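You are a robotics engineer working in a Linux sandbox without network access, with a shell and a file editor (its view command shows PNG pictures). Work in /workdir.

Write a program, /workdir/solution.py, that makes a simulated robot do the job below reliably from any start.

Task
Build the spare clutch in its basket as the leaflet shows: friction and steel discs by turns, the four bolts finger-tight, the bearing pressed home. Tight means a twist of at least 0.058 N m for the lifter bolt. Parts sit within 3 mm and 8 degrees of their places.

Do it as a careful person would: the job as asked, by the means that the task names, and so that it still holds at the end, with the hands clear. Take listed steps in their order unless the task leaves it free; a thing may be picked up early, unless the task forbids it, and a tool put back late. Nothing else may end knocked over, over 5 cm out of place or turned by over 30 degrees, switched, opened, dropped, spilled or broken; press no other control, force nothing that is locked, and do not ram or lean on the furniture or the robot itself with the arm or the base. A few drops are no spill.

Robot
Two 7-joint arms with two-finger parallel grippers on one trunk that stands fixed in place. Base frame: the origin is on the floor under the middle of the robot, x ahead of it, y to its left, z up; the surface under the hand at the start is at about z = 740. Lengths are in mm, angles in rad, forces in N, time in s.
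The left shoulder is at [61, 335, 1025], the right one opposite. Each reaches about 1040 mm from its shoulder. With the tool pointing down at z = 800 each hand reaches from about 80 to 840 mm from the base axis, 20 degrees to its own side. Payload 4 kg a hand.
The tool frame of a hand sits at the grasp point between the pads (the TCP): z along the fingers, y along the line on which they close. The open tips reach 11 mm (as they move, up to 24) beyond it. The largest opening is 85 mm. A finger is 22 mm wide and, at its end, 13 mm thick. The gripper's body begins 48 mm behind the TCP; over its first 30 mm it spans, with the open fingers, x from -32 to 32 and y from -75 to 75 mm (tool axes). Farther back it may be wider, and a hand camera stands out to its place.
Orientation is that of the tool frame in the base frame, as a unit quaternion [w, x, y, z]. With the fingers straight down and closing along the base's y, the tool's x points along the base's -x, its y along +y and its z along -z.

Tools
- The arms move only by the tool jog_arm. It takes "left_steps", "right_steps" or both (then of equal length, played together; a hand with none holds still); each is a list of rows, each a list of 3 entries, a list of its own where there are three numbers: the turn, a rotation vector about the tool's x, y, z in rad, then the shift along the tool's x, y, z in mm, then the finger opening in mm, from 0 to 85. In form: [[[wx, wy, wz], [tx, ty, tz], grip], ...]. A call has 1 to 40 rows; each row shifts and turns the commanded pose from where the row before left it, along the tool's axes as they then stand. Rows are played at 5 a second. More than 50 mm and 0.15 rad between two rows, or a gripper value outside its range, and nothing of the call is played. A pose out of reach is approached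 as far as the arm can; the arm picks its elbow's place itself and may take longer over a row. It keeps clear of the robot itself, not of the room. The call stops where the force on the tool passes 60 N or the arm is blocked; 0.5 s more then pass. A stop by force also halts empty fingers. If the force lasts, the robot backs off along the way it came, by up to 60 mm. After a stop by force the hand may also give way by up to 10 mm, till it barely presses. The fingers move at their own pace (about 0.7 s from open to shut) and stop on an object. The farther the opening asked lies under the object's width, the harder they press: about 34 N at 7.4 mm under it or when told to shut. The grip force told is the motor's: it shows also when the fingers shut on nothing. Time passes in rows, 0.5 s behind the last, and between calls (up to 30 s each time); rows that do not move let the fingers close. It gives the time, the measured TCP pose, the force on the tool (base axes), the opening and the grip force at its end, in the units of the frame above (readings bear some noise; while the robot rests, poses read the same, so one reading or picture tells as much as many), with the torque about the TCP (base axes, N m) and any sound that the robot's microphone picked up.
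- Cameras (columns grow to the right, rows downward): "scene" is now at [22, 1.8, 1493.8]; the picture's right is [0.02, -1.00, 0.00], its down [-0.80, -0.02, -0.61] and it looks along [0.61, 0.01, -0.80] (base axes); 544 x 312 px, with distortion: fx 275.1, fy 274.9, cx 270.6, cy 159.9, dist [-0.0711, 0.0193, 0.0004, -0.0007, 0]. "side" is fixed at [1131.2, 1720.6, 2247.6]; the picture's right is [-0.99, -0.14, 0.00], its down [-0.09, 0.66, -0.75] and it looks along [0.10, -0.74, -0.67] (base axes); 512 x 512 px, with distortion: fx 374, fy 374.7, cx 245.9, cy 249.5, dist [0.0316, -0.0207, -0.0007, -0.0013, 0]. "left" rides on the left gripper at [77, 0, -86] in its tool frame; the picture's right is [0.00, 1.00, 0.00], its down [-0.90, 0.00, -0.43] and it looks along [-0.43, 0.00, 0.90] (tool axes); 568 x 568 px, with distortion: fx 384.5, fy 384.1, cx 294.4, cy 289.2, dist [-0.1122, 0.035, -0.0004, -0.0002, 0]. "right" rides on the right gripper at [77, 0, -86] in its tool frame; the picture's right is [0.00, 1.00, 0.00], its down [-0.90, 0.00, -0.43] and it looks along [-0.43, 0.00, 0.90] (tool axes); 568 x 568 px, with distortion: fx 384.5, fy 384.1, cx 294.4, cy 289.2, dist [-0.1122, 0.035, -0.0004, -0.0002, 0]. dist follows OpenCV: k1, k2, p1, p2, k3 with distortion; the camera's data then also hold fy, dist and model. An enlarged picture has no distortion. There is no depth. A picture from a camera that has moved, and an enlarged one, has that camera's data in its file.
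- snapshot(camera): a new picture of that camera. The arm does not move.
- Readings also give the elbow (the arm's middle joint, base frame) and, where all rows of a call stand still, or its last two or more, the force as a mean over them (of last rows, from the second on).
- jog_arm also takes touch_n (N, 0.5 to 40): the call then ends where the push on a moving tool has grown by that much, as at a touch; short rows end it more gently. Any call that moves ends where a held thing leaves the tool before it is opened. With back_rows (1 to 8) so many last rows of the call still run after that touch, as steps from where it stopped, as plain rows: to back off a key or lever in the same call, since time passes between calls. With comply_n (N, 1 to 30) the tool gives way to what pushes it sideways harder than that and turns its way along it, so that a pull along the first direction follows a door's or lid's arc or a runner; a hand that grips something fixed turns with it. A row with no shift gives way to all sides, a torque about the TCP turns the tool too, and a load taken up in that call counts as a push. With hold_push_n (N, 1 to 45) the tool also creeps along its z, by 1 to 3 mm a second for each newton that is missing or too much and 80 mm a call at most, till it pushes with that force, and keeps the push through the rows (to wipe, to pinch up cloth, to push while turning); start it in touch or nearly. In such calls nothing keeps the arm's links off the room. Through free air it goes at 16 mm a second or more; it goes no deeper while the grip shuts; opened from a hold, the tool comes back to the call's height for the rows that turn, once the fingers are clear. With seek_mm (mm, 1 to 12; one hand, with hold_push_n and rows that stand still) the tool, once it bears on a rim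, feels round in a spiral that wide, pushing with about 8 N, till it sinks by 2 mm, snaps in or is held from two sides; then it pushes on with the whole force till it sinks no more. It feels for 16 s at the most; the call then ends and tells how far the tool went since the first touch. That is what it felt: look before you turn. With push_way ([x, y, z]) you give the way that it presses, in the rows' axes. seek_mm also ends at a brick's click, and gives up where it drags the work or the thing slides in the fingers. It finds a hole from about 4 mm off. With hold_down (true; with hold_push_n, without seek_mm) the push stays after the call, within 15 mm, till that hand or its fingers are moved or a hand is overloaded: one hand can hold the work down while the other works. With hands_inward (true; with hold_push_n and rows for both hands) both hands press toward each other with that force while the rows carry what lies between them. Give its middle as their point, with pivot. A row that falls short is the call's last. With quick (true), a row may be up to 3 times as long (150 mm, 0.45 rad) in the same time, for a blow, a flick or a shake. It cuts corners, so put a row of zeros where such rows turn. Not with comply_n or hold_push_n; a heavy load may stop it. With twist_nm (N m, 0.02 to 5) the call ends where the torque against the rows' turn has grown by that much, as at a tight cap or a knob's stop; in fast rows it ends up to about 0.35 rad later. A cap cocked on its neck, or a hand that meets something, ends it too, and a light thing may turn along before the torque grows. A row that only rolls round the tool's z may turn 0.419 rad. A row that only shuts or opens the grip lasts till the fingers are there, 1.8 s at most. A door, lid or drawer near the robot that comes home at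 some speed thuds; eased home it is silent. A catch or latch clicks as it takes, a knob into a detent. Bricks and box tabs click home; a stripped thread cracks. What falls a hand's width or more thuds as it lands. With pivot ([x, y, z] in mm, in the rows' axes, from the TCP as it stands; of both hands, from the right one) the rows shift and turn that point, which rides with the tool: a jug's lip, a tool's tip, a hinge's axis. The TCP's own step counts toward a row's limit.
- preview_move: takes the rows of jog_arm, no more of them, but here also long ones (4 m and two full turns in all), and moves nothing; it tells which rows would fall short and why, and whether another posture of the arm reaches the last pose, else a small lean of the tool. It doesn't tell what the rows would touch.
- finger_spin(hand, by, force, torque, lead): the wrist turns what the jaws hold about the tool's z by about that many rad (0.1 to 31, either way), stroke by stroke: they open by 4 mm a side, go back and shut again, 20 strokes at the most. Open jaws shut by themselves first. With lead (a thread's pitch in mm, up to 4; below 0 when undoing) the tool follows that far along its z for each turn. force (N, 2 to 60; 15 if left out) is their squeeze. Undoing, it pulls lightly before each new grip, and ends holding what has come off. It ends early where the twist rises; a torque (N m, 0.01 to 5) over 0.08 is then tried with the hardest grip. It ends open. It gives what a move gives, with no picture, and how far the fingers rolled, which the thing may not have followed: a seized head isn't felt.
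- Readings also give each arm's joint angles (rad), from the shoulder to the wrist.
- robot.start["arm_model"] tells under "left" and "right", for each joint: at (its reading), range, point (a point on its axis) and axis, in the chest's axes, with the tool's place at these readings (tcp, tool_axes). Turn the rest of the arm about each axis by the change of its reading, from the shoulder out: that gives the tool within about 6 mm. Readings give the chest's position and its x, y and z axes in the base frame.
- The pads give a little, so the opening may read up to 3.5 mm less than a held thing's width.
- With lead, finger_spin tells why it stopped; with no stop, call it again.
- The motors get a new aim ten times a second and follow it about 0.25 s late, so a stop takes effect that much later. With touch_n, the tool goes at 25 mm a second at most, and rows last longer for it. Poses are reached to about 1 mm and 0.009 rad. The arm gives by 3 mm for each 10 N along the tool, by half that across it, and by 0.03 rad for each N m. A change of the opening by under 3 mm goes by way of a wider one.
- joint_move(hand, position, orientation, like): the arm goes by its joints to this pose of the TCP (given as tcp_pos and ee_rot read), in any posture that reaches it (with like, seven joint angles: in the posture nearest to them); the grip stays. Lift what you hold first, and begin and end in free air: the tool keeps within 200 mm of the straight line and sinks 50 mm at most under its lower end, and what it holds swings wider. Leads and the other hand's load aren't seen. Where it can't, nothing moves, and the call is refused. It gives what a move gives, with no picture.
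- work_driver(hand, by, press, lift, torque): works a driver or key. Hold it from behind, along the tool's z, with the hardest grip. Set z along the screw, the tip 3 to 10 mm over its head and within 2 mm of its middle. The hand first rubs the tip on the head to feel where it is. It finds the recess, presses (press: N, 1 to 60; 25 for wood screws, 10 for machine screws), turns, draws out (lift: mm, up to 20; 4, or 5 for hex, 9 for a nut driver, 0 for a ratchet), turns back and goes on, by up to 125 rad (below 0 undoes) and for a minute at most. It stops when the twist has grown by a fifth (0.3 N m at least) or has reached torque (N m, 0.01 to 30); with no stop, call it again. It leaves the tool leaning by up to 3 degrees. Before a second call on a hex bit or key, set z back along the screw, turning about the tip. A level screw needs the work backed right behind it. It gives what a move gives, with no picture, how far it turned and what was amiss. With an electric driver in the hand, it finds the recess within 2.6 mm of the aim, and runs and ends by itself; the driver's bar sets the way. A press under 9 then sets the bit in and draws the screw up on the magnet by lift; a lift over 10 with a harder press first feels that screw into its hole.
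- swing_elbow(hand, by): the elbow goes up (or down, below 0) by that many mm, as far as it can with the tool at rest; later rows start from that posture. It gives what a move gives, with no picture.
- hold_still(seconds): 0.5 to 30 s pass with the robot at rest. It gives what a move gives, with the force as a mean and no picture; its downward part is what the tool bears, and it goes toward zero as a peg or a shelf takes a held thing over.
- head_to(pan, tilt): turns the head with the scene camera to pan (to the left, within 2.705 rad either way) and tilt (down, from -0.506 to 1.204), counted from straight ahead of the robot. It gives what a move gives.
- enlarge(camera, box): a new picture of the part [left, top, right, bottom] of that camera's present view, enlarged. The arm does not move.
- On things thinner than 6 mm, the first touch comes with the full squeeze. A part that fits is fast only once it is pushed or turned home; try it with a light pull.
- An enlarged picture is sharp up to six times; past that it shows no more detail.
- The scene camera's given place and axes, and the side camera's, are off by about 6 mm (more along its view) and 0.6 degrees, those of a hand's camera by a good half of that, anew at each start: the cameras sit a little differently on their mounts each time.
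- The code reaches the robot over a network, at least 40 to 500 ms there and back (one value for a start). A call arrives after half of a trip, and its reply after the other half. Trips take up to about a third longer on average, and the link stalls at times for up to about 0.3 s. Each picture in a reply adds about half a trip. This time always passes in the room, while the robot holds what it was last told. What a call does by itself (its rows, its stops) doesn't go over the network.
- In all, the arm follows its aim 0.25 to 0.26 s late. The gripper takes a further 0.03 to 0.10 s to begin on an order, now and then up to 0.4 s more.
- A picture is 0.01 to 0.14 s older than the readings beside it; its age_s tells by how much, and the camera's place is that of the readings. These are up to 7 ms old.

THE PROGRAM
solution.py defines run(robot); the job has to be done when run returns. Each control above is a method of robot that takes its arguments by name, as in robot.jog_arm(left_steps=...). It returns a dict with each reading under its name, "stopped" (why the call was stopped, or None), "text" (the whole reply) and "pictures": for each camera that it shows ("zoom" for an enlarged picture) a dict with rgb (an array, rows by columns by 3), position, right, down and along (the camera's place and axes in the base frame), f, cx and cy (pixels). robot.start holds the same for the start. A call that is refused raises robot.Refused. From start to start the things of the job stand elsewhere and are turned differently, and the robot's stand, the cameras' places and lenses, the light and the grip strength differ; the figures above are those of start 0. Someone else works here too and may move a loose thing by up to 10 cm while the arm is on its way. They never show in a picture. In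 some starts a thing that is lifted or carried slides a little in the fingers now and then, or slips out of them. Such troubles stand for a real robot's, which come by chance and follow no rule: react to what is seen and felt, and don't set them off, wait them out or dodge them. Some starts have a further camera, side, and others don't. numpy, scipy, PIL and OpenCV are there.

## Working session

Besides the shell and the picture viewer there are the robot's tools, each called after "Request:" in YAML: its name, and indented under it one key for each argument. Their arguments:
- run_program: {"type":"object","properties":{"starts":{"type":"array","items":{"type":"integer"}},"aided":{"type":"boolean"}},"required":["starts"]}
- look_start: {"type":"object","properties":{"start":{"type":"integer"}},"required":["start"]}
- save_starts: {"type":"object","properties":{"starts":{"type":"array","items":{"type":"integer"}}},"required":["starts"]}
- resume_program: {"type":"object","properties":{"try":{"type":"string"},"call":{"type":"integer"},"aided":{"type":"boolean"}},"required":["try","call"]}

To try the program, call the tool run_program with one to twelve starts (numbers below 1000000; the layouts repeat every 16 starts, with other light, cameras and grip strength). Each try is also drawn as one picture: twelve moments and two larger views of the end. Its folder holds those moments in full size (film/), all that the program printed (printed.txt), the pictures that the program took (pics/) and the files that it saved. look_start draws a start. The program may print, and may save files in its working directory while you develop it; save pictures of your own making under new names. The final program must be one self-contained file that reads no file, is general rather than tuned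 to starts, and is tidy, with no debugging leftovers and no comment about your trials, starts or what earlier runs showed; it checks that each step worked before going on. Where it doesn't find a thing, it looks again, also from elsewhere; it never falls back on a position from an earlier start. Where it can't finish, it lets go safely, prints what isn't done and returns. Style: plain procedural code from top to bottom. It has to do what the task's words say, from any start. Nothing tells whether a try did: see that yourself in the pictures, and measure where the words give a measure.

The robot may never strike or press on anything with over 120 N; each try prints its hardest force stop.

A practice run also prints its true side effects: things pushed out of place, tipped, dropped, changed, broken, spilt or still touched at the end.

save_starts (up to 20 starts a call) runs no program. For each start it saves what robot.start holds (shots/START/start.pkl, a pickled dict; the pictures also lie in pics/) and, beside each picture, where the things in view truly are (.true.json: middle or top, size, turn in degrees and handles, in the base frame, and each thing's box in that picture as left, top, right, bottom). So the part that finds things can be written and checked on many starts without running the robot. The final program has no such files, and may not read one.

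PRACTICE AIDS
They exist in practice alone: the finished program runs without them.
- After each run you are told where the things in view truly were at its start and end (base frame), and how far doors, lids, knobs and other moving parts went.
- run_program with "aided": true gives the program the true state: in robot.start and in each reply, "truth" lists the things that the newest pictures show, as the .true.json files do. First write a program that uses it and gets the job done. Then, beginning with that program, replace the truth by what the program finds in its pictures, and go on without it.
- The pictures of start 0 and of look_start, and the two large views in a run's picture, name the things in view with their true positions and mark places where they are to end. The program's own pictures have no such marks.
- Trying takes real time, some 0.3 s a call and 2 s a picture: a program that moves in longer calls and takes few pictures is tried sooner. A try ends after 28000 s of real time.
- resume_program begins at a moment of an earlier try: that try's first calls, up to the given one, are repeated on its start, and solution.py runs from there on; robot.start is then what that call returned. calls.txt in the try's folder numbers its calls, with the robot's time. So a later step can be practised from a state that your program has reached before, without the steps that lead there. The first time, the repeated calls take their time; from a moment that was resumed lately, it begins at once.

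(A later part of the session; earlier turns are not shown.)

```bash
cd /workdir; cat src/60_grasp.py src/70_job.py
```

```text
# ---------------------------------------------------------------- taking and setting

ASIDES = np.vstack([[0, 0], [0, 0], circle(0.9, corners=4), circle(1.7, corners=4, first=45)])


def turns_of(part):
    return np.array([turn('z', yaw) for yaw in range(0, 360, part['period'])])


def choose_grip(thing, seat=None, grips=None):
    """The hand, the grip and the tool's pose on the part that suit both the thing as it lies and its seat."""
    part, around, least, choice = thing['part'], obstacles(but=thing), np.inf, None
    first = hand_for(thing['pose'][:3, 3])
    for hand in sorted(HANDS, key=lambda hand: hand != first):
        for grip in sorted(grips or part['grips'], key=lambda grip: grip['cost']):
            cost = grip['cost'] + 30 * (hand != first)
            if cost > least:
                break
            holds = turns_of(part) @ grip['tool']
            balls = np.vstack([hand_balls(grip['opening']), hand_balls(grip['width'])])
            taking = efforts(hand, thing['pose'] @ holds, balls, around, 55)
            taking += [min(0.3 * apart(thing['pose'] @ hold, tool_pose(hand)), 5) for hold in holds]
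            if seat is not None and cost + taking.min() < least:
                cost += efforts(hand, lifted(seat, part['drop']) @ holds, hand_balls(grip['release']), around, 55).min()
            if cost + taking.min() < least:
                least, choice = cost + taking.min(), (hand, grip, holds[taking.argmin()])
    if not choice:
        raise OutOfReach(f'no hand can get at the {part["name"]}')
    return choice


def open_to(hand, opening):
    if state['grip'][hand] != opening:
        jog(hand, opening=opening)


def hover(hand, thing, grip, hold, frame=0):
    """Brings the open hand over the thing and takes a picture of it, at least frame in radius."""
    travel(hand, lifted(thing['pose'] @ hold, 45))
    open_to(hand, grip['opening'])
    return picture_of(hand, middle_of(thing['part'], thing['pose']), max(thing['part']['shape']['radius'] + 14, frame))


def size_up(thing, seat=None, grips=None):
    """Hovers over the thing and measures it until the hand stands ready for the grip that suits it best."""
    part = thing['part']
    hand, grip, hold = choose_grip(thing, seat, grips)
    for _ in range(3):
        views, planned = [thing['view'], hover(hand, thing, grip, hold)], thing['pose'] @ hold
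        pose, support = closer(part, views, shift(*middle_of(part, thing['pose'])[:2], thing['level']), 8, 3)
        free_pose, free_support = refine(part, thing['pose'], views, FREE)
        if free_support > support + 0.08:
            pose, support = free_pose, free_support
        if support < 0.45:
            raise Trouble(f'the {part["name"]} is not where it was')
        thing['pose'], hovering = pose, hand
        hand, grip, hold = choose_grip(thing, seat, grips)
        change = inverse(planned) @ pose @ hold
        if hand == hovering and np.linalg.norm(change[:3, 3]) < 25 and np.linalg.norm(rotation_vector(change)) < 0.7:
            open_to(hand, grip['opening'])
            return hand, grip, hold
    raise Trouble(f'the {part["name"]} looks different each time')


def close_in(hand, goal):
    """Lowers the fingers straight down to the goal, feeling their way."""
    settle(hand, placed(goal, np.r_[goal[:2, 3], max(state['aim'][hand][2, 3], goal[2, 3] + 15)]))
    if jog(hand, lifted(goal, 5), pace=4.5, touch_n=6):
        raise Trouble('the fingers have met something')
    if jog(hand, goal, pace=1.5, touch_n=4):
        rise(hand, 0.4)
    elif apart(tool_pose(hand), goal) > 0.7:
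        settle(hand, goal)


def pick(thing, seat):
    """Takes hold of the thing so that it can be set in the seat.  Returns the hand that holds it."""
    hand, grip, hold = size_up(thing, seat)
    close_in(hand, thing['pose'] @ hold)
    state['release'] = grip['opening']
    jog(hand, opening=0)
    if abs(opening_of(hand) - grip['width']) > 3:
        raise Trouble(f'the fingers hold {opening_of(hand):.0f} mm instead of {grip["width"]:.0f} mm')
    x, _, z = (inverse(tool_pose(hand)) @ thing['pose'] @ hold)[:3, 3]
    forget(thing)
    state['held'][hand] = {'part': thing['part'], 'grip': grip, 'in hand': shift(x, 0, z) @ inverse(hold),
                           'from': tool_pose(hand)}
    return hand


def draw_near(thing):
    """Takes a thing that no proper grip reaches between the fingers anyhow, and slides it toward the robot."""
    part = thing['part']
    widest = max(grip['opening'] for grip in part['grips'])
    hand, grip, hold = size_up(thing, grips=[dict(grip, tool=turn('z', yaw) @ grip['tool']) for grip in part['grips']
                                             if grip['opening'] == widest for yaw in range(0, part['period'], 15)])
    tool, rim = thing['pose'] @ hold, moved(inverse(hold) @ shift(z=4), hull_of(part))
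    balls = np.vstack([hand_balls(widest), np.c_[rim, np.full(len(rim), 3)]])
    ways = [way for length in (120, 80, 45) for way in circle(length, corners=18) if way[0] < -0.4 * length]
    for way in sorted(ways, key=lambda way: way[0]):
        tools = np.array([shift(*share * way, 2) @ tool for share in np.linspace(0.2, 1, 12)])
        if clearances(tools, balls, obstacles(but=thing)).min() > -1:
            close_in(hand, tool)
            state['release'] = widest
            jog(hand, opening=0)
            jog(hand, shift(*way, 2) @ state['aim'][hand], pace=4, touch_n=10)
            thing['pose'] = shift(*(tool_pose(hand) - tool)[:2, 3]) @ thing['pose']
            let_go(hand, widest)
            return
    raise Trouble(f'there is no room to draw the {part["name"]} nearer')


def check_hold(hand, view):
    """Finds how the held part sits between the fingers by now."""
    held = state['held'][hand]
    pads = shift(z=tip_reach(opening_of(hand)) - 3)

    def in_hand(move):
        return pads @ screw(move) @ inverse(pads) @ held['in hand']

    def in_camera(move, view):
        return inverse(camera_of(view)) @ view['tool'] @ in_hand(move)

    def fitted(spread, start=0, doubt=0.0):
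        reaches = np.geomspace(2.5, 0.35, 7)
        move, support = fit_edges(held['part']['shape'], [view], in_camera, np.array(spread), reaches, start)
        return move, support[0] - doubt

    fits = [fitted((0.8, 0.7, 1.5, 0.02, 0.03, 0.03))]
    if fits[0][1] < 0.58:
        fits += [fitted((3, 0.7, 5, 0.07, 0.2, 0.1), np.array([x, 0, z, 0, tilt, 0]), 0.08)
                 for x in (-4, 0, 4) for z in (-3, 1, 5) for tilt in (-0.2, 0, 0.2)]
    move, support = max(fits, key=lambda fit: fit[1])
    if support < 0.33 or opening_of(hand) < held['grip']['width'] - 4:
        raise Trouble(f'the {held["part"]["name"]} has slipped')
    held['in hand'] = in_hand(move)


def upright(pose, level):
    return shift(*pose[:2, 3], level) @ turn('z', heading(pose))


def follow(base, view):
    """Measures again where the base lies and how it is turned; all that is on the shaft goes with it."""
    if base['part'] is not BASKET:
        pose, support = refine(base['part'], base['pose'], [view], (0.7, 0.7, 0.3, 0.002, 0.002, 0.06), 2)
        if support > 0.3:
            move_clutch(upright(pose, base['pose'][2, 3]) @ inverse(base['pose']))


def move_clutch(change):
    for thing in state['built'][1:]:
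        thing['pose'] = change @ thing['pose']


def line_up(hand, base, offset):
    """Brings the held part over its seat and measures both.  Returns the tool's pose that would seat it."""
    held = state['held'][hand]
    part, radius = held['part'], held['part']['shape']['radius']
    goal = base['pose'] @ offset @ inverse(held['in hand'])
    for _ in range(3):
        travel(hand, goal)
        middle = middle_of(part, tool_pose(hand) @ held['in hand'])
        view = picture_of(hand, middle - [0, 0, 8 * (radius < 20)], max(radius + 18, 52))
        check_hold(hand, view)
        if radius < 40:
            hide(view, moved(view['tool'] @ held['in hand'], hull_of(part, 1)))
            follow(base, view)
        planned, goal = goal, base['pose'] @ offset @ inverse(held['in hand'])
        if np.abs(goal - planned)[:3, 3].max() < 5 and np.linalg.norm(rotation_vector(inverse(planned) @ goal)) < 0.1:
            return goal
    raise Trouble(f'the {part["name"]} does not keep still in the fingers')


def set_down(hand, base, offset):
    """Lowers the held part into its seat, which lies at this offset from the base, and lets go of it there."""
    held = state['held'][hand]
    part, balls = held['part'], hand_balls(held['grip']['release'])
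    offsets = offset @ turns_of(part)
    tools = lifted(base['pose'] @ offsets, part['drop']) @ inverse(held['in hand'])
    offset = offsets[efforts(hand, tools, balls, obstacles(), 55).argmin()]
    entry = part['entry'] - (inverse(state['bench']) @ base['pose'] @ offset)[2, 3]
    for attempt, aside in enumerate(ASIDES):
        goal = shift(*aside) @ line_up(hand, base, offset)
        heights = np.arange(0, part['drop'] + 0.1, 0.25)
        free = clearances(np.array([lifted(goal, height) for height in heights]), balls, obstacles()).min(1) > 0.7
        early = max(heights[free.argmax()] if free.any() else part['drop'], min(entry - 6, part['drop'] - 14))
        settle(hand, lifted(goal, max(entry, early) + 5))
        touched = jog(hand, lifted(goal, early if early else -2.5), pace=1.5, touch_n=5)
        if touched and tool_pose(hand)[2, 3] - goal[2, 3] > part['drop'] + 2 and attempt % 2 == 0:
            bear_down(hand, 8, 3, seek_mm=3)
        proud = tool_pose(hand)[2, 3] - goal[2, 3]
        if proud < part['drop'] + 2:
            if touched and early:
                rise(hand, max(early - proud, 0.8))
            let_go(hand, held['grip']['release'])
            return
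    raise Trouble(f'the {part["name"]} does not go into its seat')


def let_go(hand, opening):
    state['held'].pop(hand, None)
    jog(hand, opening=opening)


def recover():
    """After trouble: puts back what the hand at work still holds, and leaves its fingers open."""
    hand = state['active']
    held = state['held'].get(hand)
    if held:
        call('hold_still', seconds=1)
    try:
        if held and opening_of(hand) > held['grip']['width'] - 4:
            rise(hand, held['part']['shape']['radius'])
            travel(hand, lifted(held['from'], held['part']['shape']['radius'] + 30))
            jog(hand, held['from'], pace=3, touch_n=5)
    except Trouble as trouble:
        print(f'The {held["part"]["name"]} was not put back: {trouble}.')
    state['last'] = np.r_[tool_pose(hand)[:2, 3], state['bench'][2, 3] + 10]
    if state['grip'][hand] == 0:
        let_go(hand, state['release'])


# ---------------------------------------------------------------- the job

SEATED = 1.5, 1.5, 2, 0.04, 0.04, 0.06
DISCS = (FRICTION, 43), (STEEL, 46), (FRICTION, 47.6), (STEEL, 50.5), (FRICTION, 52)
STEPS = ('basket found', 'four-post plate set', 'discs stacked', 'clutch centre set', 'springs set',
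         'lifter plate set', 'bolts set', 'bolts tight', 'bearing pressed home')


def in_seat(part, pose, seat):
    error = inverse(seat) @ pose
    turned = abs(wrapped(heading(error), part['period'])) if part['period'] in (45, 90) else 0
    return apart(pose, seat) < part['play'] and -3 < error[2, 3] < 2.5 and lean(error) < part['lean'] and turned < 5


def shows(part, pose, view):
    """Whether the colour there speaks for the part; a steel disc has to cover the friction disc under it."""
    if part is STEEL:
        return likeness(FRICTION, pose, view) < 0.4
    return part is BOLT or likeness(part, pose, view) > 0.3


def inspect(part, base, offset):
    """The part as it lies on the clutch, by one view or, if that leaves doubt, by two; None if it is not there."""
    views, radius = [], part['shape']['radius']
    for slant in (25, 18):
        point = middle_of(part, base['pose'] @ offset)
        views.append(look(state['active'], point, max(radius + 20, 56), 175 + radius / 2, views, slant))
        follow(base, views[-1])
        seat = base['pose'] @ offset
        fits = [best_turn(part, seat, views, SEATED, 5 if part is BOLT else 1)]
        if len(views) > 1:
            for view in views:
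                for thing in state['built']:
                    if thing['part'] is part and radius < 20:
                        hide(view, moved(thing['pose'], hull_of(part)))
            entry = state['bench'][2, 3] + part['entry'] - seat[2, 3]
            fits += [best_turn(part, lifted(seat, height), views, FREE, 3) for height in np.arange(2, entry + 3, 4)]
            fits += [closer(part, views, upright(seat, seat[2, 3]), 25 if radius > 20 else 50, 3)]
        for pose, support in sorted(fits, key=lambda fit: -fit[1] - 0.05 * in_seat(part, fit[0], seat)):
            if support > 0.42 and shows(part, pose, views[-1]) and (in_seat(part, pose, seat) or len(views) > 1):
                return dict(part=part, pose=pose, view=views[-1], level=seat[2, 3])
    return None


def install(part, base, offset):
    """Fetches a part and sets it at this offset from the base, again and again until it sits there."""
    tried, thing = [], None
    for _ in range(10):
        taken, thing = thing is not None, thing or find(part, tried)
        tried.append(thing['pose'])
        try:
            try:
                hand = pick(thing, base['pose'] @ offset)
            except OutOfReach:
                if taken:
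                    raise
                draw_near(thing)
            else:
                taken = True
                set_down(hand, base, offset)
                state['last'] = state['bench'][:3, 3]
        except Trouble as trouble:
            print(f'Trying again: {trouble}.')
            recover()
        thing = inspect(part, base, offset) if taken else None
        if thing and in_seat(part, thing['pose'], base['pose'] @ offset):
            thing['pose'] = upright(thing['pose'], thing['level'])
            state['built'].append(thing)
            return thing
        if taken and not thing:
            survey(state['last'], 380)
    raise Trouble(f'the {part["name"]} could not be put in')


def tighten(bolt, lifter):
    """Spins a bolt that stands in its hole down with the fingers until the twist tells that it is tight."""
    hole = min((shift(x, y, -2.7) for x, y in POSTS), key=lambda hole: apart(bolt['pose'], lifter['pose'] @ hole))

    def measure(view, spread):
        follow(lifter, view)
        home = lifter['pose'] @ hole
        start = placed(bolt['pose'], np.r_[home[:2, 3], bolt['pose'][2, 3]])
        pose, support = best_turn(BOLT, start, [view], spread)
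        proud = pose[2, 3] - home[2, 3]
        bolt['pose'] = shift(*home[:2, 3], home[2, 3] + np.clip(proud, 0, 7)) @ turn('z', heading(pose))
        return proud if support > 0.35 else np.inf

    for _ in range(4):
        try:
            hand, grip, hold = choose_grip(bolt, grips=BOLT['grips'][:1])
            measure(hover(hand, bolt, grip, hold, 55), (1, 1, 0.5, 0.04, 0.04, 0.2))
            hand, grip, hold = choose_grip(bolt, grips=BOLT['grips'][:1])
            travel(hand, lifted(bolt['pose'] @ hold, 30))
            close_in(hand, bolt['pose'] @ hold)
        except Trouble as trouble:
            print(f'Trying again: {trouble}.')
            continue
        rolled, tight = 0, False
        while not tight and rolled < 45:
            reply = call('finger_spin', hand=hand, by=min(31, 46 - rolled), lead=1.0, torque=0.1)
            rolled += max(float(reply['fingers rolled']), 3)
            tight = 'twist' in (reply['stopped'] or '')
        state['aim'][hand], state['grip'][hand] = tool_pose(hand), opening_of(hand)
        bolt['pose'] = upright(bolt['pose'], max(bolt['pose'][2, 3] - rolled / 6.3, (lifter['pose'] @ hole)[2, 3]))
        open_to(hand, 20)
        rise(hand, 50)
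        proud = measure(picture_of(hand, middle_of(BOLT, bolt['pose']), 55), (0.4, 0.4, 2, 0.01, 0.01, 0.2))
        if tight and proud < 1.8:
            return
    raise Trouble('a bolt does not come tight')


def true_up(lifter):
    """Turns the clutch back to the leaflet's angle, if tightening has turned it on its shaft."""
    for _ in range(3):
        if abs(wrapped(heading(inverse(state['bench']) @ lifter['pose']), 90)) < 3.5:
            return
        hand, grip, hold = choose_grip(lifter, grips=LIFTER['grips'][:1])
        follow(lifter, hover(hand, lifter, grip, hold))
        close_in(hand, lifter['pose'] @ hold)
        state['release'] = grip['release']
        jog(hand, opening=0)
        astray = wrapped(heading(inverse(state['bench']) @ lifter['pose']), 90)
        back = lifter['pose'] @ turn('z', -astray) @ inverse(lifter['pose'])
        jog(hand, back @ state['aim'][hand], twist_nm=1.0)
        move_clutch(back)
        let_go(hand, grip['release'])
        rise(hand, 50)
        follow(lifter, picture_of(hand, middle_of(LIFTER, lifter['pose']), 55))
    print('The clutch may stand a little turned on its shaft.')


def press_home(bearing, lifter):
    """Presses the bearing into the lifter plate with the shut fingertips until it sits on the pocket's floor."""
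    press = dict(width=0, opening=0, cost=0, tool=shift(z=8) @ DOWN @ shift(z=-tip_reach(0)))
    for force in (30, 38, 45):
        bearing['pose'] = lifter['pose'] @ shift(z=3)
        hand, _, hold = choose_grip(bearing, grips=[press])
        follow(lifter, hover(hand, bearing, press, hold, 55))
        close_in(hand, lifted(bearing['pose'] @ hold, 3))
        bear_down(hand, force, 10)
        proud = tool_pose(hand)[2, 3] - (bearing['pose'] @ hold)[2, 3]
        rise(hand, 30)
        open_to(hand, 50)
        thing = inspect(BEARING, lifter, shift(z=3))
        if proud < 1.2 and thing and in_seat(BEARING, thing['pose'], bearing['pose']):
            return
    raise Trouble('the bearing does not go home')


def begin(robot):
    start = robot.start
    chest = shift(*start['chest position'])
    chest[:3, :3] = Rotation.from_matrix(np.transpose(start['chest axes'])).as_matrix()
    state.update(robot=robot, now=dict(start), model=start['arm_model'], chest=chest, whole=start['pictures'],
                 mount={}, held={}, things=[], active='right', release=40, done=0,
                 bias={hand: np.zeros(3) for hand in HANDS})
    state['aim'] = {hand: tool_pose(hand) for hand in HANDS}
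    state['grip'] = {hand: opening_of(hand) for hand in HANDS}


def assemble():
    basket = locate_basket()
    for hand in HANDS:
        calibrate(hand)
        for point in tiles(hand, 240):
            survey(point, 380)
    state['done'] = 1
    plate = install(PLATE, basket, shift(z=38))
    state['done'] = 2
    for disc, level in DISCS:
        install(disc, basket, shift(z=level))
    state['done'] = 3
    follow(plate, look('right', middle_of(PLATE, plate['pose']), 60, 190))
    centre = install(CENTRE, plate, shift(z=6))
    core = dict(part=CORE, pose=centre['pose'])
    state['built'].append(core)
    state['done'] = 4
    for x, y in POSTS:
        install(SPRING, core, shift(x, y, 3.5))
    state['done'] = 5
    lifter = install(LIFTER, core, shift(z=30.7))
    state['done'] = 6
    bolts = [install(BOLT, lifter, shift(x, y, 1.7)) for x, y in POSTS]
    state['done'] = 7
    for number in (0, 2, 1, 3) * 2:
        tighten(bolts[number], lifter)
    true_up(lifter)
    state['done'] = 8
    press_home(install(BEARING, lifter, shift(z=5)), lifter)
    state['done'] = 9


def run(robot):
    begin(robot)
    try:
        assemble()
        print('The clutch is built.')
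    except (Trouble, robot.Refused) as trouble:
        print(f'Stopped: {trouble}. Not done: {", ".join(STEPS[state["done"]:])}.')
    try:
        if 'bench' in state:
            recover()
            park(state['active'])
    except (Trouble, robot.Refused) as trouble:
        print(f'The hand is not back at rest: {trouble}.')
```

```bash
cd /workdir; cat tools/devtail.py tools/lg.sh tools/sv.py tools/dbg.py tools/resume.sh tools/build.sh; for s in 1 2 3 4 5 6 8 10 12 13 14 15; do echo "#### $s"; grep "PRINT\|TROUBLE" runs/018_start$s/log.txt | cut -c1-160 | head -20; done
```

```text
# ================= development only
import pickle as _pk, time as _tm, traceback as _tb, io as _io, base64 as _b64, zlib as _zl, builtins as _bi
np.set_printoptions(precision=2,suppress=True,linewidth=200)
_LOG=open('log.txt','w'); _N=[0,0]; TRUTH={}; RESUME=None
_KINDS=dict(BASKET=BASKET,PLATE=PLATE,FRICTION=FRICTION,STEEL=STEEL,CENTRE=CENTRE,CORE=CORE,SPRING=SPRING,LIFTER=LIFTER,BOLT=BOLT,BEARING=BEARING)
def kind(part): return next((k for k,v in _KINDS.items() if v is part),'?')
def log(*a): _bi.print(*a,file=_LOG,flush=True)
def print(*a): log('PRINT',*a); _bi.print('%.0f'%state['now']['time_s'],*a)
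def ps(P): return '(%.1f %.1f %.1f h%.1f l%.1f)'%(*P[:3,3],heading(P) if P[2,2]>0 else heading(P@DOWN),min(lean(P),180-lean(P)))
_TN=dict(PLATE='four-post',FRICTION='friction',STEEL='steel',CENTRE='centre',CORE='centre',SPRING='spring',LIFTER='lifter plate',BOLT='bolt',BEARING='bearing',BASKET='basket')
def tr(part,pose):
    c=[t for t in TRUTH.get('last') or [] if _TN[kind(part)] in t['name']]
    if not c: return ''
    m=middle_of(part,pose); t=min(c,key=lambda t:np.linalg.norm(m-t['centre']))
    return 'T[%s z%s y%s t%s]'%(np.round(m-t['centre'],1)[:2],t['foot_top_z'],t['yaw'],t['tilt'])
_call=call
def call(control,**a):
    _N[0]+=1
    try: r=_call(control,**a)
    except Exception as e:
        log('  ',_N[0],control,'EXC',e); raise
    h=a.get('hand') or a.get('camera') or ('left' if 'left_steps' in a else 'right')
    if h in HANDS and control!='enlarge':
        e=''
        if control=='joint_move': e=' e%s'%(np.array(r[h+'_tcp_pos'])-a['position']).round(1)+(' DQ%.2f'%np.abs(angles_of(h)-a['like']).max() if np.abs(angles_of(h)-a['like']).max()>0.1 else '')
        log('    %d %.0f %s %s %s w%.1f/%.0f F%s%s %s %s %s'%(_N[0],r['time_s'],{'jog_arm':'jog','joint_move':'jm'}.get(control,control),h[0],ps(tool_pose(h)),r[h+'_grip_width'],r[h+'_grasp_force'],np.array(r[h+'_force']).round(0).astype(int),e,('STOP '+r['stopped'][:130].split(';')[0]) if r['stopped'] else '',('HEARD %s'%r['heard']) if r.get('heard') else '',('rolled %s/%s M%s'%(r.get('fingers rolled'),r.get('strokes'),r[h+'_moment'])) if control=='finger_spin' else ''))
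        if 'hold_push_n' in a or (control=='finger_spin' and r['stopped']): log('    EXTRA',{k:v for k,v in r.items() if k not in state['robot'].start and k not in('text','pictures','truth')},r['stopped'])
    T=r.get('truth')
    if T: TRUTH['last']=T['things'] if isinstance(T,dict) else T
    if 'pictures' in r and r['pictures']: TRUTH['pic']=r['pictures']
    return r
class _P(_pk.Pickler):
    def persistent_id(s,o):
        if isinstance(o,dict):
            if 'image' in o and 'lens' in o: return 'view'
            for k,v in _KINDS.items():
                if v is o: return k
        if o is state.get('robot'): return 'view'
class _U(_pk.Unpickler):
    def persistent_load(s,k): return _KINDS.get(k)
def dumps(o):
    b=_io.BytesIO(); _P(b,4).dump(o); return b.getvalue()
def loads(b): return _U(_io.BytesIO(b)).load()
def small_state():
    s={k:v for k,v in state.items() if k not in('now','whole')}
    s['now']={k:v for k,v in state['now'].items() if k not in('pictures','truth','text','arm_model')}
    s['whole']={h:dict(state['whole'][h],rgb=np.zeros(state['whole'][h]['rgb'].shape[:2]+(0,))) for h in HANDS}
    return s
_picture_of=picture_of
def picture_of(hand,point,radius):
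    v=_picture_of(hand,point,radius); _N[1]+=1; v['n']=_N[1]
    p=dict(TRUTH['pic']['zoom']); rgb=p.pop('rgb'); cv2.imwrite('v%03d.png'%_N[1],rgb[:,:,::-1],[cv2.IMWRITE_PNG_COMPRESSION,1])
    open('v%03d.pkl'%_N[1],'wb').write(dumps(dict(pic=p,hand=hand,tool=v['tool'],opening=v['opening'],point=point,radius=radius,truth=TRUTH.get('last'),state=small_state(),by=[f.name for f in _tb.extract_stack() if f.name not in('w','picture_of')][-3:])))
    log('    %d pic v%03d'%(_N[0],_N[1])); return v
_DEPTH=[0]; _RET=[]; _POS=[0]; _QUIET=[0]
def _wrap(name,before=None,after=None,top=False,quiet=False):
    f=globals().get(name)
    if f is None: return
    def w(*a,**k):
        outer=top and _DEPTH[0]==0
        if outer:
            _POS[0]+=1
            if _POS[0]<=len(_RET): return _RET[_POS[0]-1]
            if name not in('survey','look','follow','locate_basket'):
                open('ck%04d.pkl'%_N[0],'wb').write(dumps((small_state(),_RET,_N)))
                log('== call %d t%.0f cpu%.0f %s %s'%(_N[0],state['now']['time_s'],_tm.process_time(),name,kind(a[0]) if name=='install' else ''))
        if before and not _QUIET[0]: log('  '+name,before(*a,**k))
        _DEPTH[0]+=top; _QUIET[0]+=quiet
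        try: r=f(*a,**k)
        except Trouble as e:
            if not getattr(e,'seen',0): e.seen=1; log('  TROUBLE in',name,e)
            raise
        finally: _DEPTH[0]-=top; _QUIET[0]-=quiet
        if after and not _QUIET[0]: log('  '+name,'->',after(r,*a,**k))
        if outer: _RET.append(r)
        return r
    globals()[name]=w
def _g(grip): return 'w%.0f c%.1f'%(grip['width'],grip['cost'])
_wrap('calibrate',after=lambda r,h:(h,ps(state['bench']),state['mount'][h][:3,3],state['bias'][h]),top=True)
_wrap('solve_mount',after=lambda r,*a:'%s %.2f'%(ps(r[1]),r[2]))
_wrap('locate_basket',after=lambda r,*a:ps(r['pose']),top=True)
_wrap('survey',top=True)
_wrap('notice',quiet=True,after=lambda r,v,*a,**k:' '.join('%s%s%.2f'%(kind(t['part'])[:3],ps(t['pose']),t['merit']) for t in state['things'] if t.get('view') is v)+' | %d'%len(state['things']))
_wrap('find',after=lambda r,p,*a,**k:'%s %s %s'%(kind(p),ps(r['pose']),tr(p,r['pose'])))
_wrap('closer',quiet=True,after=lambda r,p,*a,**k:'%s %s %.2f %s'%(kind(p),ps(r[0]),r[1],tr(p,r[0])))
_wrap('best_turn',quiet=True,after=lambda r,p,*a,**k:'%s %s %.2f %s'%(kind(p),ps(r[0]),r[1],tr(p,r[0])))
_wrap('refine',after=lambda r,p,q,*a,**k:'%s %s from %s %.2f %s'%(kind(p),ps(r[0]),ps(q),r[1],tr(p,r[0])))
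_wrap('likeness',after=lambda r,p,*a,**k:'%s %.2f'%(kind(p),r))
_wrap('choose_grip',after=lambda r,t,*a,**k:'%s %s %s'%(r[0],_g(r[1]),ps(t['pose']@r[2])))
_HS=[]
_fit_edges=fit_edges
def fit_edges(*a,**k):
    r=_fit_edges(*a,**k); _HS.append(r); del _HS[:-40]; return r
def _hb(h,v): _HS.clear(); return ps(v['tool']@state['held'][h]['in hand'])
def _ha(r,h,v):
    P=v['tool']@state['held'][h]['in hand']; return '%s %s %s'%(ps(P),' '.join('%s%.2f'%(np.r_[m[:3],np.degrees(m[3:6])].round(1),s[0]) for m,s in _HS[:2]+sorted(_HS[2:],key=lambda f:-f[1][0])[:1]),tr(state['held'][h]['part'],P))
_wrap('check_hold',before=_hb,after=_ha)
_wrap('pick',after=lambda r,*a,**k:r)
_wrap('set_down'); _wrap('line_up',after=lambda r,*a:ps(r))
_wrap('inspect',after=lambda r,p,b,o,*a,**k:('%s %s seat %s in=%s %s'%(kind(p),ps(r['pose']),ps(b['pose']@o),in_seat(p,r['pose'],b['pose']@o),tr(p,r['pose'])) if r else None))
for _n in ('install','tighten','true_up','press_home','final_check'): _wrap(_n,top=True)
for _n in ('travel','recover','close_in','size_up','draw_near'): _wrap(_n)
_wrap('look',top=True); _wrap('follow',top=True)
_begin=begin
def begin(robot):
    if RESUME is None: return _begin(robot)
    s,ret,n=loads(_zl.decompress(_b64.b64decode(RESUME)))
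    state.update(s); state['robot']=robot; state['built']=[t for t in state['built'] if t['part'] is not CORE]
    state['now'].update({k:v for k,v in robot.start.items()}); _RET[:]=ret; _N[:]=n
_run=run
def run(robot):
    try: _run(robot)
    except Exception: log(_tb.format_exc()); _bi.print(_tb.format_exc()[-600:])
    log('END',state['now']['time_s'],state['now'].get('hardest press of base, trunk or arm so far'),'cpu',_tm.process_time())
#!/bin/sh
# lg.sh run fromcall tocall
awk -v a=$2 -v b=$3 '{ if ($1 ~ /^[0-9]+$/) n=$1; if ($1=="==") n=$3+0.5; if (n>=a && n<=b) print }' /workdir/runs/$1/log.txt | grep -v "likeness" | sed 's/stopped in row/row/; s/the force on the tool changed by as much as was asked/touch/; s/ (left hand)//; s/ (right hand)//; s/^  *//' | cut -c1-${4:-190}
"""sv.py cols size run:n ... -> out/a.png ; held part drawn if suffix h"""
import sys,cv2,numpy as np; sys.path.insert(0,'/workdir/tools'); import dbg
cols,size=int(sys.argv[1]),int(sys.argv[2]); ims=[]; m=None; run=None
for a in sys.argv[3:]:
    if ':' in a: run,a=a.split(':')
    if a[-1] in 'hb':
        m=m or dbg.load(); v=dbg.V(m,run,int(a[:-1])); it=[]
        H=m.state['held'].get(v['hand'])
        if a[-1]=='h' and H: it=[(H['part']['shape'],v['tool']@H['in hand'])]
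        if a[-1]=='b': it=[(t['part']['shape'],t['pose']) for t in m.state['built'][-1:]]
        im=dbg.draw(m,v,it,size/v['image'].shape[0])
    else: im=cv2.imread('/workdir/runs/%s/v%03d.png'%(run,int(a)))
    im=cv2.resize(im,(size,size),interpolation=cv2.INTER_AREA); cv2.putText(im,run[-7:]+':'+a,(3,14),0,0.45,(0,255,255),1); ims.append(im)
dbg.sheet(ims,'a',cols)
import sys, glob, pickle, numpy as np, cv2, types
def load(extra=''):
    src=''.join(open(f).read() for f in sorted(glob.glob('/workdir/src/[1-8]*.py')))
    open('/workdir/out/cur.py','w').write(src+extra)
    sys.path.insert(0,'/workdir/out')
    import cur; cur.state.setdefault('mount',{}); return cur
def L(f): return pickle.load(open(f,'rb'))
def draw(m,view,items,zoom=1.0,text='',crop=None):
    im=np.clip(view['image']-25,0,255).astype(np.uint8)[:,:,::-1]
    im=(im*(0.6+0.4*view['clear'][...,None])).astype(np.uint8)
    im=np.ascontiguousarray(cv2.resize(im,None,fx=zoom,fy=zoom,interpolation=cv2.INTER_CUBIC))
    allp=[]
    for shape,pose in items:
        P,uv,n,sc=m.outline_in(view,shape,m.inverse(m.camera_of(view))@pose)
        allp.append(uv)
        for u in (uv+0.5)*zoom-0.5: cv2.circle(im,(int(u[0]*16),int(u[1]*16)),int(16*0.8),(0,255,0),-1,cv2.LINE_AA,4)
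    if crop and allp and len(np.vstack(allp)):
        u=np.vstack(allp)*zoom; c=(u.min(0)+u.max(0))/2; r=(u.max(0)-u.min(0)).max()*0.62
        M=np.array([[crop/2/r,0,crop/2-c[0]*crop/2/r],[0,crop/2/r,crop/2-c[1]*crop/2/r]])
        im=cv2.warpAffine(im,M,(crop,crop),flags=cv2.INTER_AREA)
    cv2.putText(im,text,(3,14),0,0.45,(0,255,255),1)
    return im
def sheet(ims,name,cols=3,size=None):
    if size: ims=[cv2.resize(i,(size,size),interpolation=cv2.INTER_AREA) for i in ims]
    ims=list(ims)
    while len(ims)%cols: ims.append(np.zeros_like(ims[0]))
    cv2.imwrite('/workdir/out/'+name+'.png',np.vstack([np.hstack(ims[i:i+cols]) for i in range(0,len(ims),cols)]))
np.set_printoptions(precision=2,suppress=True,linewidth=170)

def fit_dims(m,builder,dims,free,groups,reaches,shared=(),verbose=True):
    """groups: list of dict(views, place(x,view,shared)->in_camera, spread). dims dict; free names."""
    from scipy.spatial import cKDTree
    dims=dict(dims); X=[np.zeros(len(g['spread'])) for g in groups]; ns=len(shared); xs=np.zeros(ns); nd=len(free)
    N=nd+ns+sum(len(x) for x in X); d0=np.array([dims[k] for k in free])
    for reach in reaches:
        sh=builder(**dims); alt=[builder(**{**dims,k:dims[k]+0.25}) for k in free]
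        rows=[];off=nd+ns; sup=[]
        for g,x in zip(groups,X):
            for v in g['views']:
                T=g['place'](x,v,xs); P,uv,n,sc=m.outline_in(v,sh,T)
                if len(P)<12: continue
                miss,w=m.nearest_edges(v,uv,n,max(reach*sc,2.0)); J=np.zeros((len(P),N))
                for k,a in enumerate(alt):
                    P2,uv2,n2,_=m.outline_in(v,a,T); d,i=cKDTree(np.c_[P2,n2**2,n2[:,0]*n2[:,1]]).query(np.c_[P,n**2,n[:,0]*n[:,1]])
                    J[:,k]=np.where(d<1.6,((uv2[i]-uv)*n).sum(1)/0.25,0); J[np.abs(J[:,k])<0.15*sc,k]=0
                for k in range(ns):
                    e=np.eye(ns)[k]*shared[k]*1e-3; J[:,nd+k]=((m.pixels(v,m.moved(g['place'](x,v,xs+e),P))-uv)*n).sum(1)/e[k]
                for k in range(len(x)):
                    e=np.eye(len(x))[k]*g['spread'][k]*1e-3; J[:,off+k]=((m.pixels(v,m.moved(g['place'](x+e,v,xs),P))-uv)*n).sum(1)/e[k]
                tol=max(reach/2.5,0.8/sc)
                rows.append(np.c_[J/sc,miss/sc,w,np.full(len(w),tol)]); sup.append(np.mean(w*np.exp(-.25*(miss/sc/tol)**2)))
            off+=len(x)
        A=np.vstack(rows); J=A[:,:N]; miss,w,tol=A[:,N:].T
        sp=np.r_[np.full(nd,2.),shared,np.concatenate([g['spread'] for g in groups])]
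        cur=np.r_[np.array([dims[k] for k in free])-d0,xs,np.concatenate(X)]
        step=np.zeros(N)
        for wd in (2,1,1,1):
            t=w/(1+((miss-J@step)/(wd*tol))**2)**2/(8*tol**2)
            H=J.T*t@J+np.diag(1/sp**2); step=np.linalg.solve(H,J.T*t@miss-cur/sp**2)
        for k,name in enumerate(free): dims[name]+=step[k]
        xs=xs+step[nd:nd+ns]; off=nd+ns
        for i,x in enumerate(X): X[i]=x+step[off:off+len(x)]; off+=len(x)
    sd=np.sqrt(np.diag(np.linalg.inv(H)))
    if verbose: print(' '.join('%s=%.2f(%.2f)'%(k,dims[k],s) for k,s in zip(free,sd)),'support',np.round(np.percentile(sup,[0,50,100]),2))
    return dims,X,xs,sd

def loads(m,f):
    K={k:getattr(m,k) for k in 'BASKET PLATE FRICTION STEEL CENTRE CORE SPRING LIFTER BOLT BEARING'.split()}
    class U(pickle.Unpickler):
        def persistent_load(s,k): return K.get(k)
    return U(open(f,'rb')).load()
def loadv(m,f):
    """view from a dev pkl (+png); sets the state as it then was"""
    d=loads(m,f); p=dict(d['pic']); p['rgb']=cv2.imread(f[:-4]+'.png')[:,:,::-1]
    if 'state' in d: m.state.update(d['state'])
    else: m.state['mount']=dict(d['mount']); m.state['bench']=d['bench']; m.state['bias']={h:np.zeros(3) for h in m.HANDS}
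    v=m.view_of(p,d['hand']); v['tool'],v['opening']=d['tool'],d['opening']; v['told']=m.shift(*m.state['bias'][d['hand']])@v['told']; m.mask_fingers(v)
    v['d']=d; v['f']=f
    return v
def V(m,run,n): return loadv(m,'/workdir/runs/%s/v%03d.pkl'%(run,n))
def baked(m,f):
    """view with the mount baked into told"""
    v=loadv(m,f); v['told']=m.camera_of(v); v['hand']=None; return v
def ps(m,P): return '(%.1f %.1f %.1f h%.1f l%.1f)'%(*P[:3,3],m.heading(P) if P[2,2]>0 else m.heading(P@m.DOWN),min(m.lean(P),180-m.lean(P)))
#!/bin/sh
# usage: resume.sh runs/NNN/ckXXXX.pkl
cd /workdir; python -c "
import sys,zlib,base64
print('RESUME=%r'%base64.b64encode(zlib.compress(open(sys.argv[1],'rb').read())).decode())" $1 > out/resume_tail.py
tools/build.sh tools/devtail.py out/resume_tail.py
#!/bin/sh
cd /workdir; cat src/[1-8]*.py "$@" > solution.py; python -m py_compile solution.py
#### 1
PRINT The clutch is built.
#### 2
  TROUBLE in size_up the clutch centre is not where it was
PRINT Trying again: the clutch centre is not where it was.
PRINT The clutch is built.
#### 3
  TROUBLE in pick the fingers hold 0 mm instead of 10 mm
PRINT Trying again: the fingers hold 0 mm instead of 10 mm.
  TROUBLE in choose_grip no hand can get at the bolt
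  TROUBLE in choose_grip no hand can get at the bolt
PRINT Trying again: no hand can get at the bolt.
  TROUBLE in choose_grip no hand can get at the bolt
  TROUBLE in choose_grip no hand can get at the bolt
PRINT Trying again: no hand can get at the bolt.
  TROUBLE in size_up the bolt is not where it was
PRINT Trying again: the bolt is not where it was.
  TROUBLE in pick the fingers hold 0 mm instead of 10 mm
PRINT Trying again: the fingers hold 0 mm instead of 10 mm.
  TROUBLE in find no bolt is to be seen
PRINT Stopped: no bolt is to be seen. Not done: bolts set, bolts tight, bearing pressed home.
#### 4
  TROUBLE in travel the left arm was stopped on its way (stopped (left hand): the held thing left the tool; the commanded pose is now the measured one)
PRINT Trying again: the left arm was stopped on its way (stopped (left hand): the held thing left the tool; the commanded pose is now the measured one).
  TROUBLE in travel the right arm was stopped on its way (stopped (right hand): the held thing left the tool; the commanded pose is now the measured one)
PRINT Trying again: the right arm was stopped on its way (stopped (right hand): the held thing left the tool; the commanded pose is now the measured one).
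  TROUBLE in choose_grip no hand can get at the bolt
  TROUBLE in travel there is no clear way for the left arm
PRINT Trying again: there is no clear way for the left arm.
  TROUBLE in find no bolt is to be seen
PRINT Stopped: no bolt is to be seen. Not done: bolts set, bolts tight, bearing pressed home.
#### 5
PRINT The clutch is built.
#### 6
  TROUBLE in choose_grip no hand can get at the bolt
  TROUBLE in choose_grip no hand can get at the bolt
PRINT Trying again: no hand can get at the bolt.
  TROUBLE in pick the fingers hold 0 mm instead of 10 mm
PRINT Trying again: the fingers hold 0 mm instead of 10 mm.
  TROUBLE in choose_grip no hand can get at the bolt
  TROUBLE in choose_grip no hand can get at the bolt
PRINT Trying again: no hand can get at the bolt.
  TROUBLE in choose_grip no hand can get at the bolt
  TROUBLE in choose_grip no hand can get at the bolt
PRINT Trying again: no hand can get at the bolt.
  TROUBLE in size_up the bolt is not where it was
PRINT Trying again: the bolt is not where it was.
  TROUBLE in pick the fingers hold 6 mm instead of 10 mm
PRINT Trying again: the fingers hold 6 mm instead of 10 mm.
  TROUBLE in size_up the bolt is not where it was
PRINT Trying again: the bolt is not where it was.
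  TROUBLE in choose_grip no hand can get at the bolt
  TROUBLE in choose_grip no hand can get at the bolt
PRINT Trying again: no hand can get at the bolt.
#### 8
  TROUBLE in travel the left arm was stopped on its way (stopped (left hand): the held thing left the tool; the commanded pose is now the measured one)
PRINT Trying again: the left arm was stopped on its way (stopped (left hand): the held thing left the tool; the commanded pose is now the measured one).
  TROUBLE in travel the left arm was stopped on its way (stopped (left hand): the held thing left the tool; the commanded pose is now the measured one)
PRINT Trying again: the left arm was stopped on its way (stopped (left hand): the held thing left the tool; the commanded pose is now the measured one).
  TROUBLE in choose_grip no hand can get at the lifter plate
  TROUBLE in pick the fingers hold 0 mm instead of 10 mm
PRINT Trying again: the fingers hold 0 mm instead of 10 mm.
  TROUBLE in travel the right arm was stopped on its way (stopped (right hand): the held thing left the tool; the commanded pose is now the measured one)
PRINT Trying again: the right arm was stopped on its way (stopped (right hand): the held thing left the tool; the commanded pose is now the measured one).
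  TROUBLE in find no bolt is to be seen
PRINT Stopped: no bolt is to be seen. Not done: bolts set, bolts tight, bearing pressed home.
#### 10
  TROUBLE in pick the fingers hold 0 mm instead of 10 mm
PRINT Trying again: the fingers hold 0 mm instead of 10 mm.
  TROUBLE in choose_grip no hand can get at the bolt
  TROUBLE in choose_grip no hand can get at the bolt
PRINT Trying again: no hand can get at the bolt.
  TROUBLE in choose_grip no hand can get at the bolt
  TROUBLE in choose_grip no hand can get at the bolt
PRINT Trying again: no hand can get at the bolt.
  TROUBLE in find no bolt is to be seen
PRINT Stopped: no bolt is to be seen. Not done: bolts set, bolts tight, bearing pressed home.
#### 12
  TROUBLE in pick the fingers hold 0 mm instead of 10 mm
PRINT Trying again: the fingers hold 0 mm instead of 10 mm.
  TROUBLE in choose_grip no hand can get at the bolt
  TROUBLE in choose_grip no hand can get at the bolt
PRINT Trying again: no hand can get at the bolt.
  TROUBLE in choose_grip no hand can get at the bolt
  TROUBLE in choose_grip no hand can get at the bolt
PRINT Trying again: no hand can get at the bolt.
  TROUBLE in choose_grip no hand can get at the bolt
  TROUBLE in choose_grip no hand can get at the bolt
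PRINT Trying again: no hand can get at the bolt.
  TROUBLE in choose_grip no hand can get at the bolt
  TROUBLE in choose_grip no hand can get at the bolt
PRINT Trying again: no hand can get at the bolt.
  TROUBLE in size_up the bolt is not where it was
PRINT Trying again: the bolt is not where it was.
  TROUBLE in choose_grip no hand can get at the bolt
  TROUBLE in choose_grip no hand can get at the bolt
PRINT Trying again: no hand can get at the bolt.
  TROUBLE in travel the right arm was stopped on its way (stopped (right hand): the arm was blocked; the commanded pose is now the measured one)
#### 13
  TROUBLE in travel there is no clear way for the left arm
PRINT Looking from elsewhere: there is no clear way for the left arm.
  TROUBLE in close_in the fingers have met something
PRINT Trying again: the fingers have met something.
  TROUBLE in close_in the fingers have met something
PRINT Trying again: the fingers have met something.
  TROUBLE in close_in the fingers have met something
PRINT Trying again: the fingers have met something.
  TROUBLE in find no spring is to be seen
PRINT Stopped: no spring is to be seen. Not done: springs set, lifter plate set, bolts set, bolts tight, bearing pressed home.
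#### 14
  TROUBLE in check_hold the steel disc has slipped
PRINT Trying again: the steel disc has slipped.
  TROUBLE in install the steel disc could not be put in
PRINT Stopped: the steel disc could not be put in. Not done: discs stacked, clutch centre set, springs set, lifter plate set, bolts set, bolts tight, bearing pr
#### 15
  TROUBLE in choose_grip no hand can get at the bolt
  TROUBLE in choose_grip no hand can get at the bolt
PRINT Trying again: no hand can get at the bolt.
PRINT The clutch is built.
```

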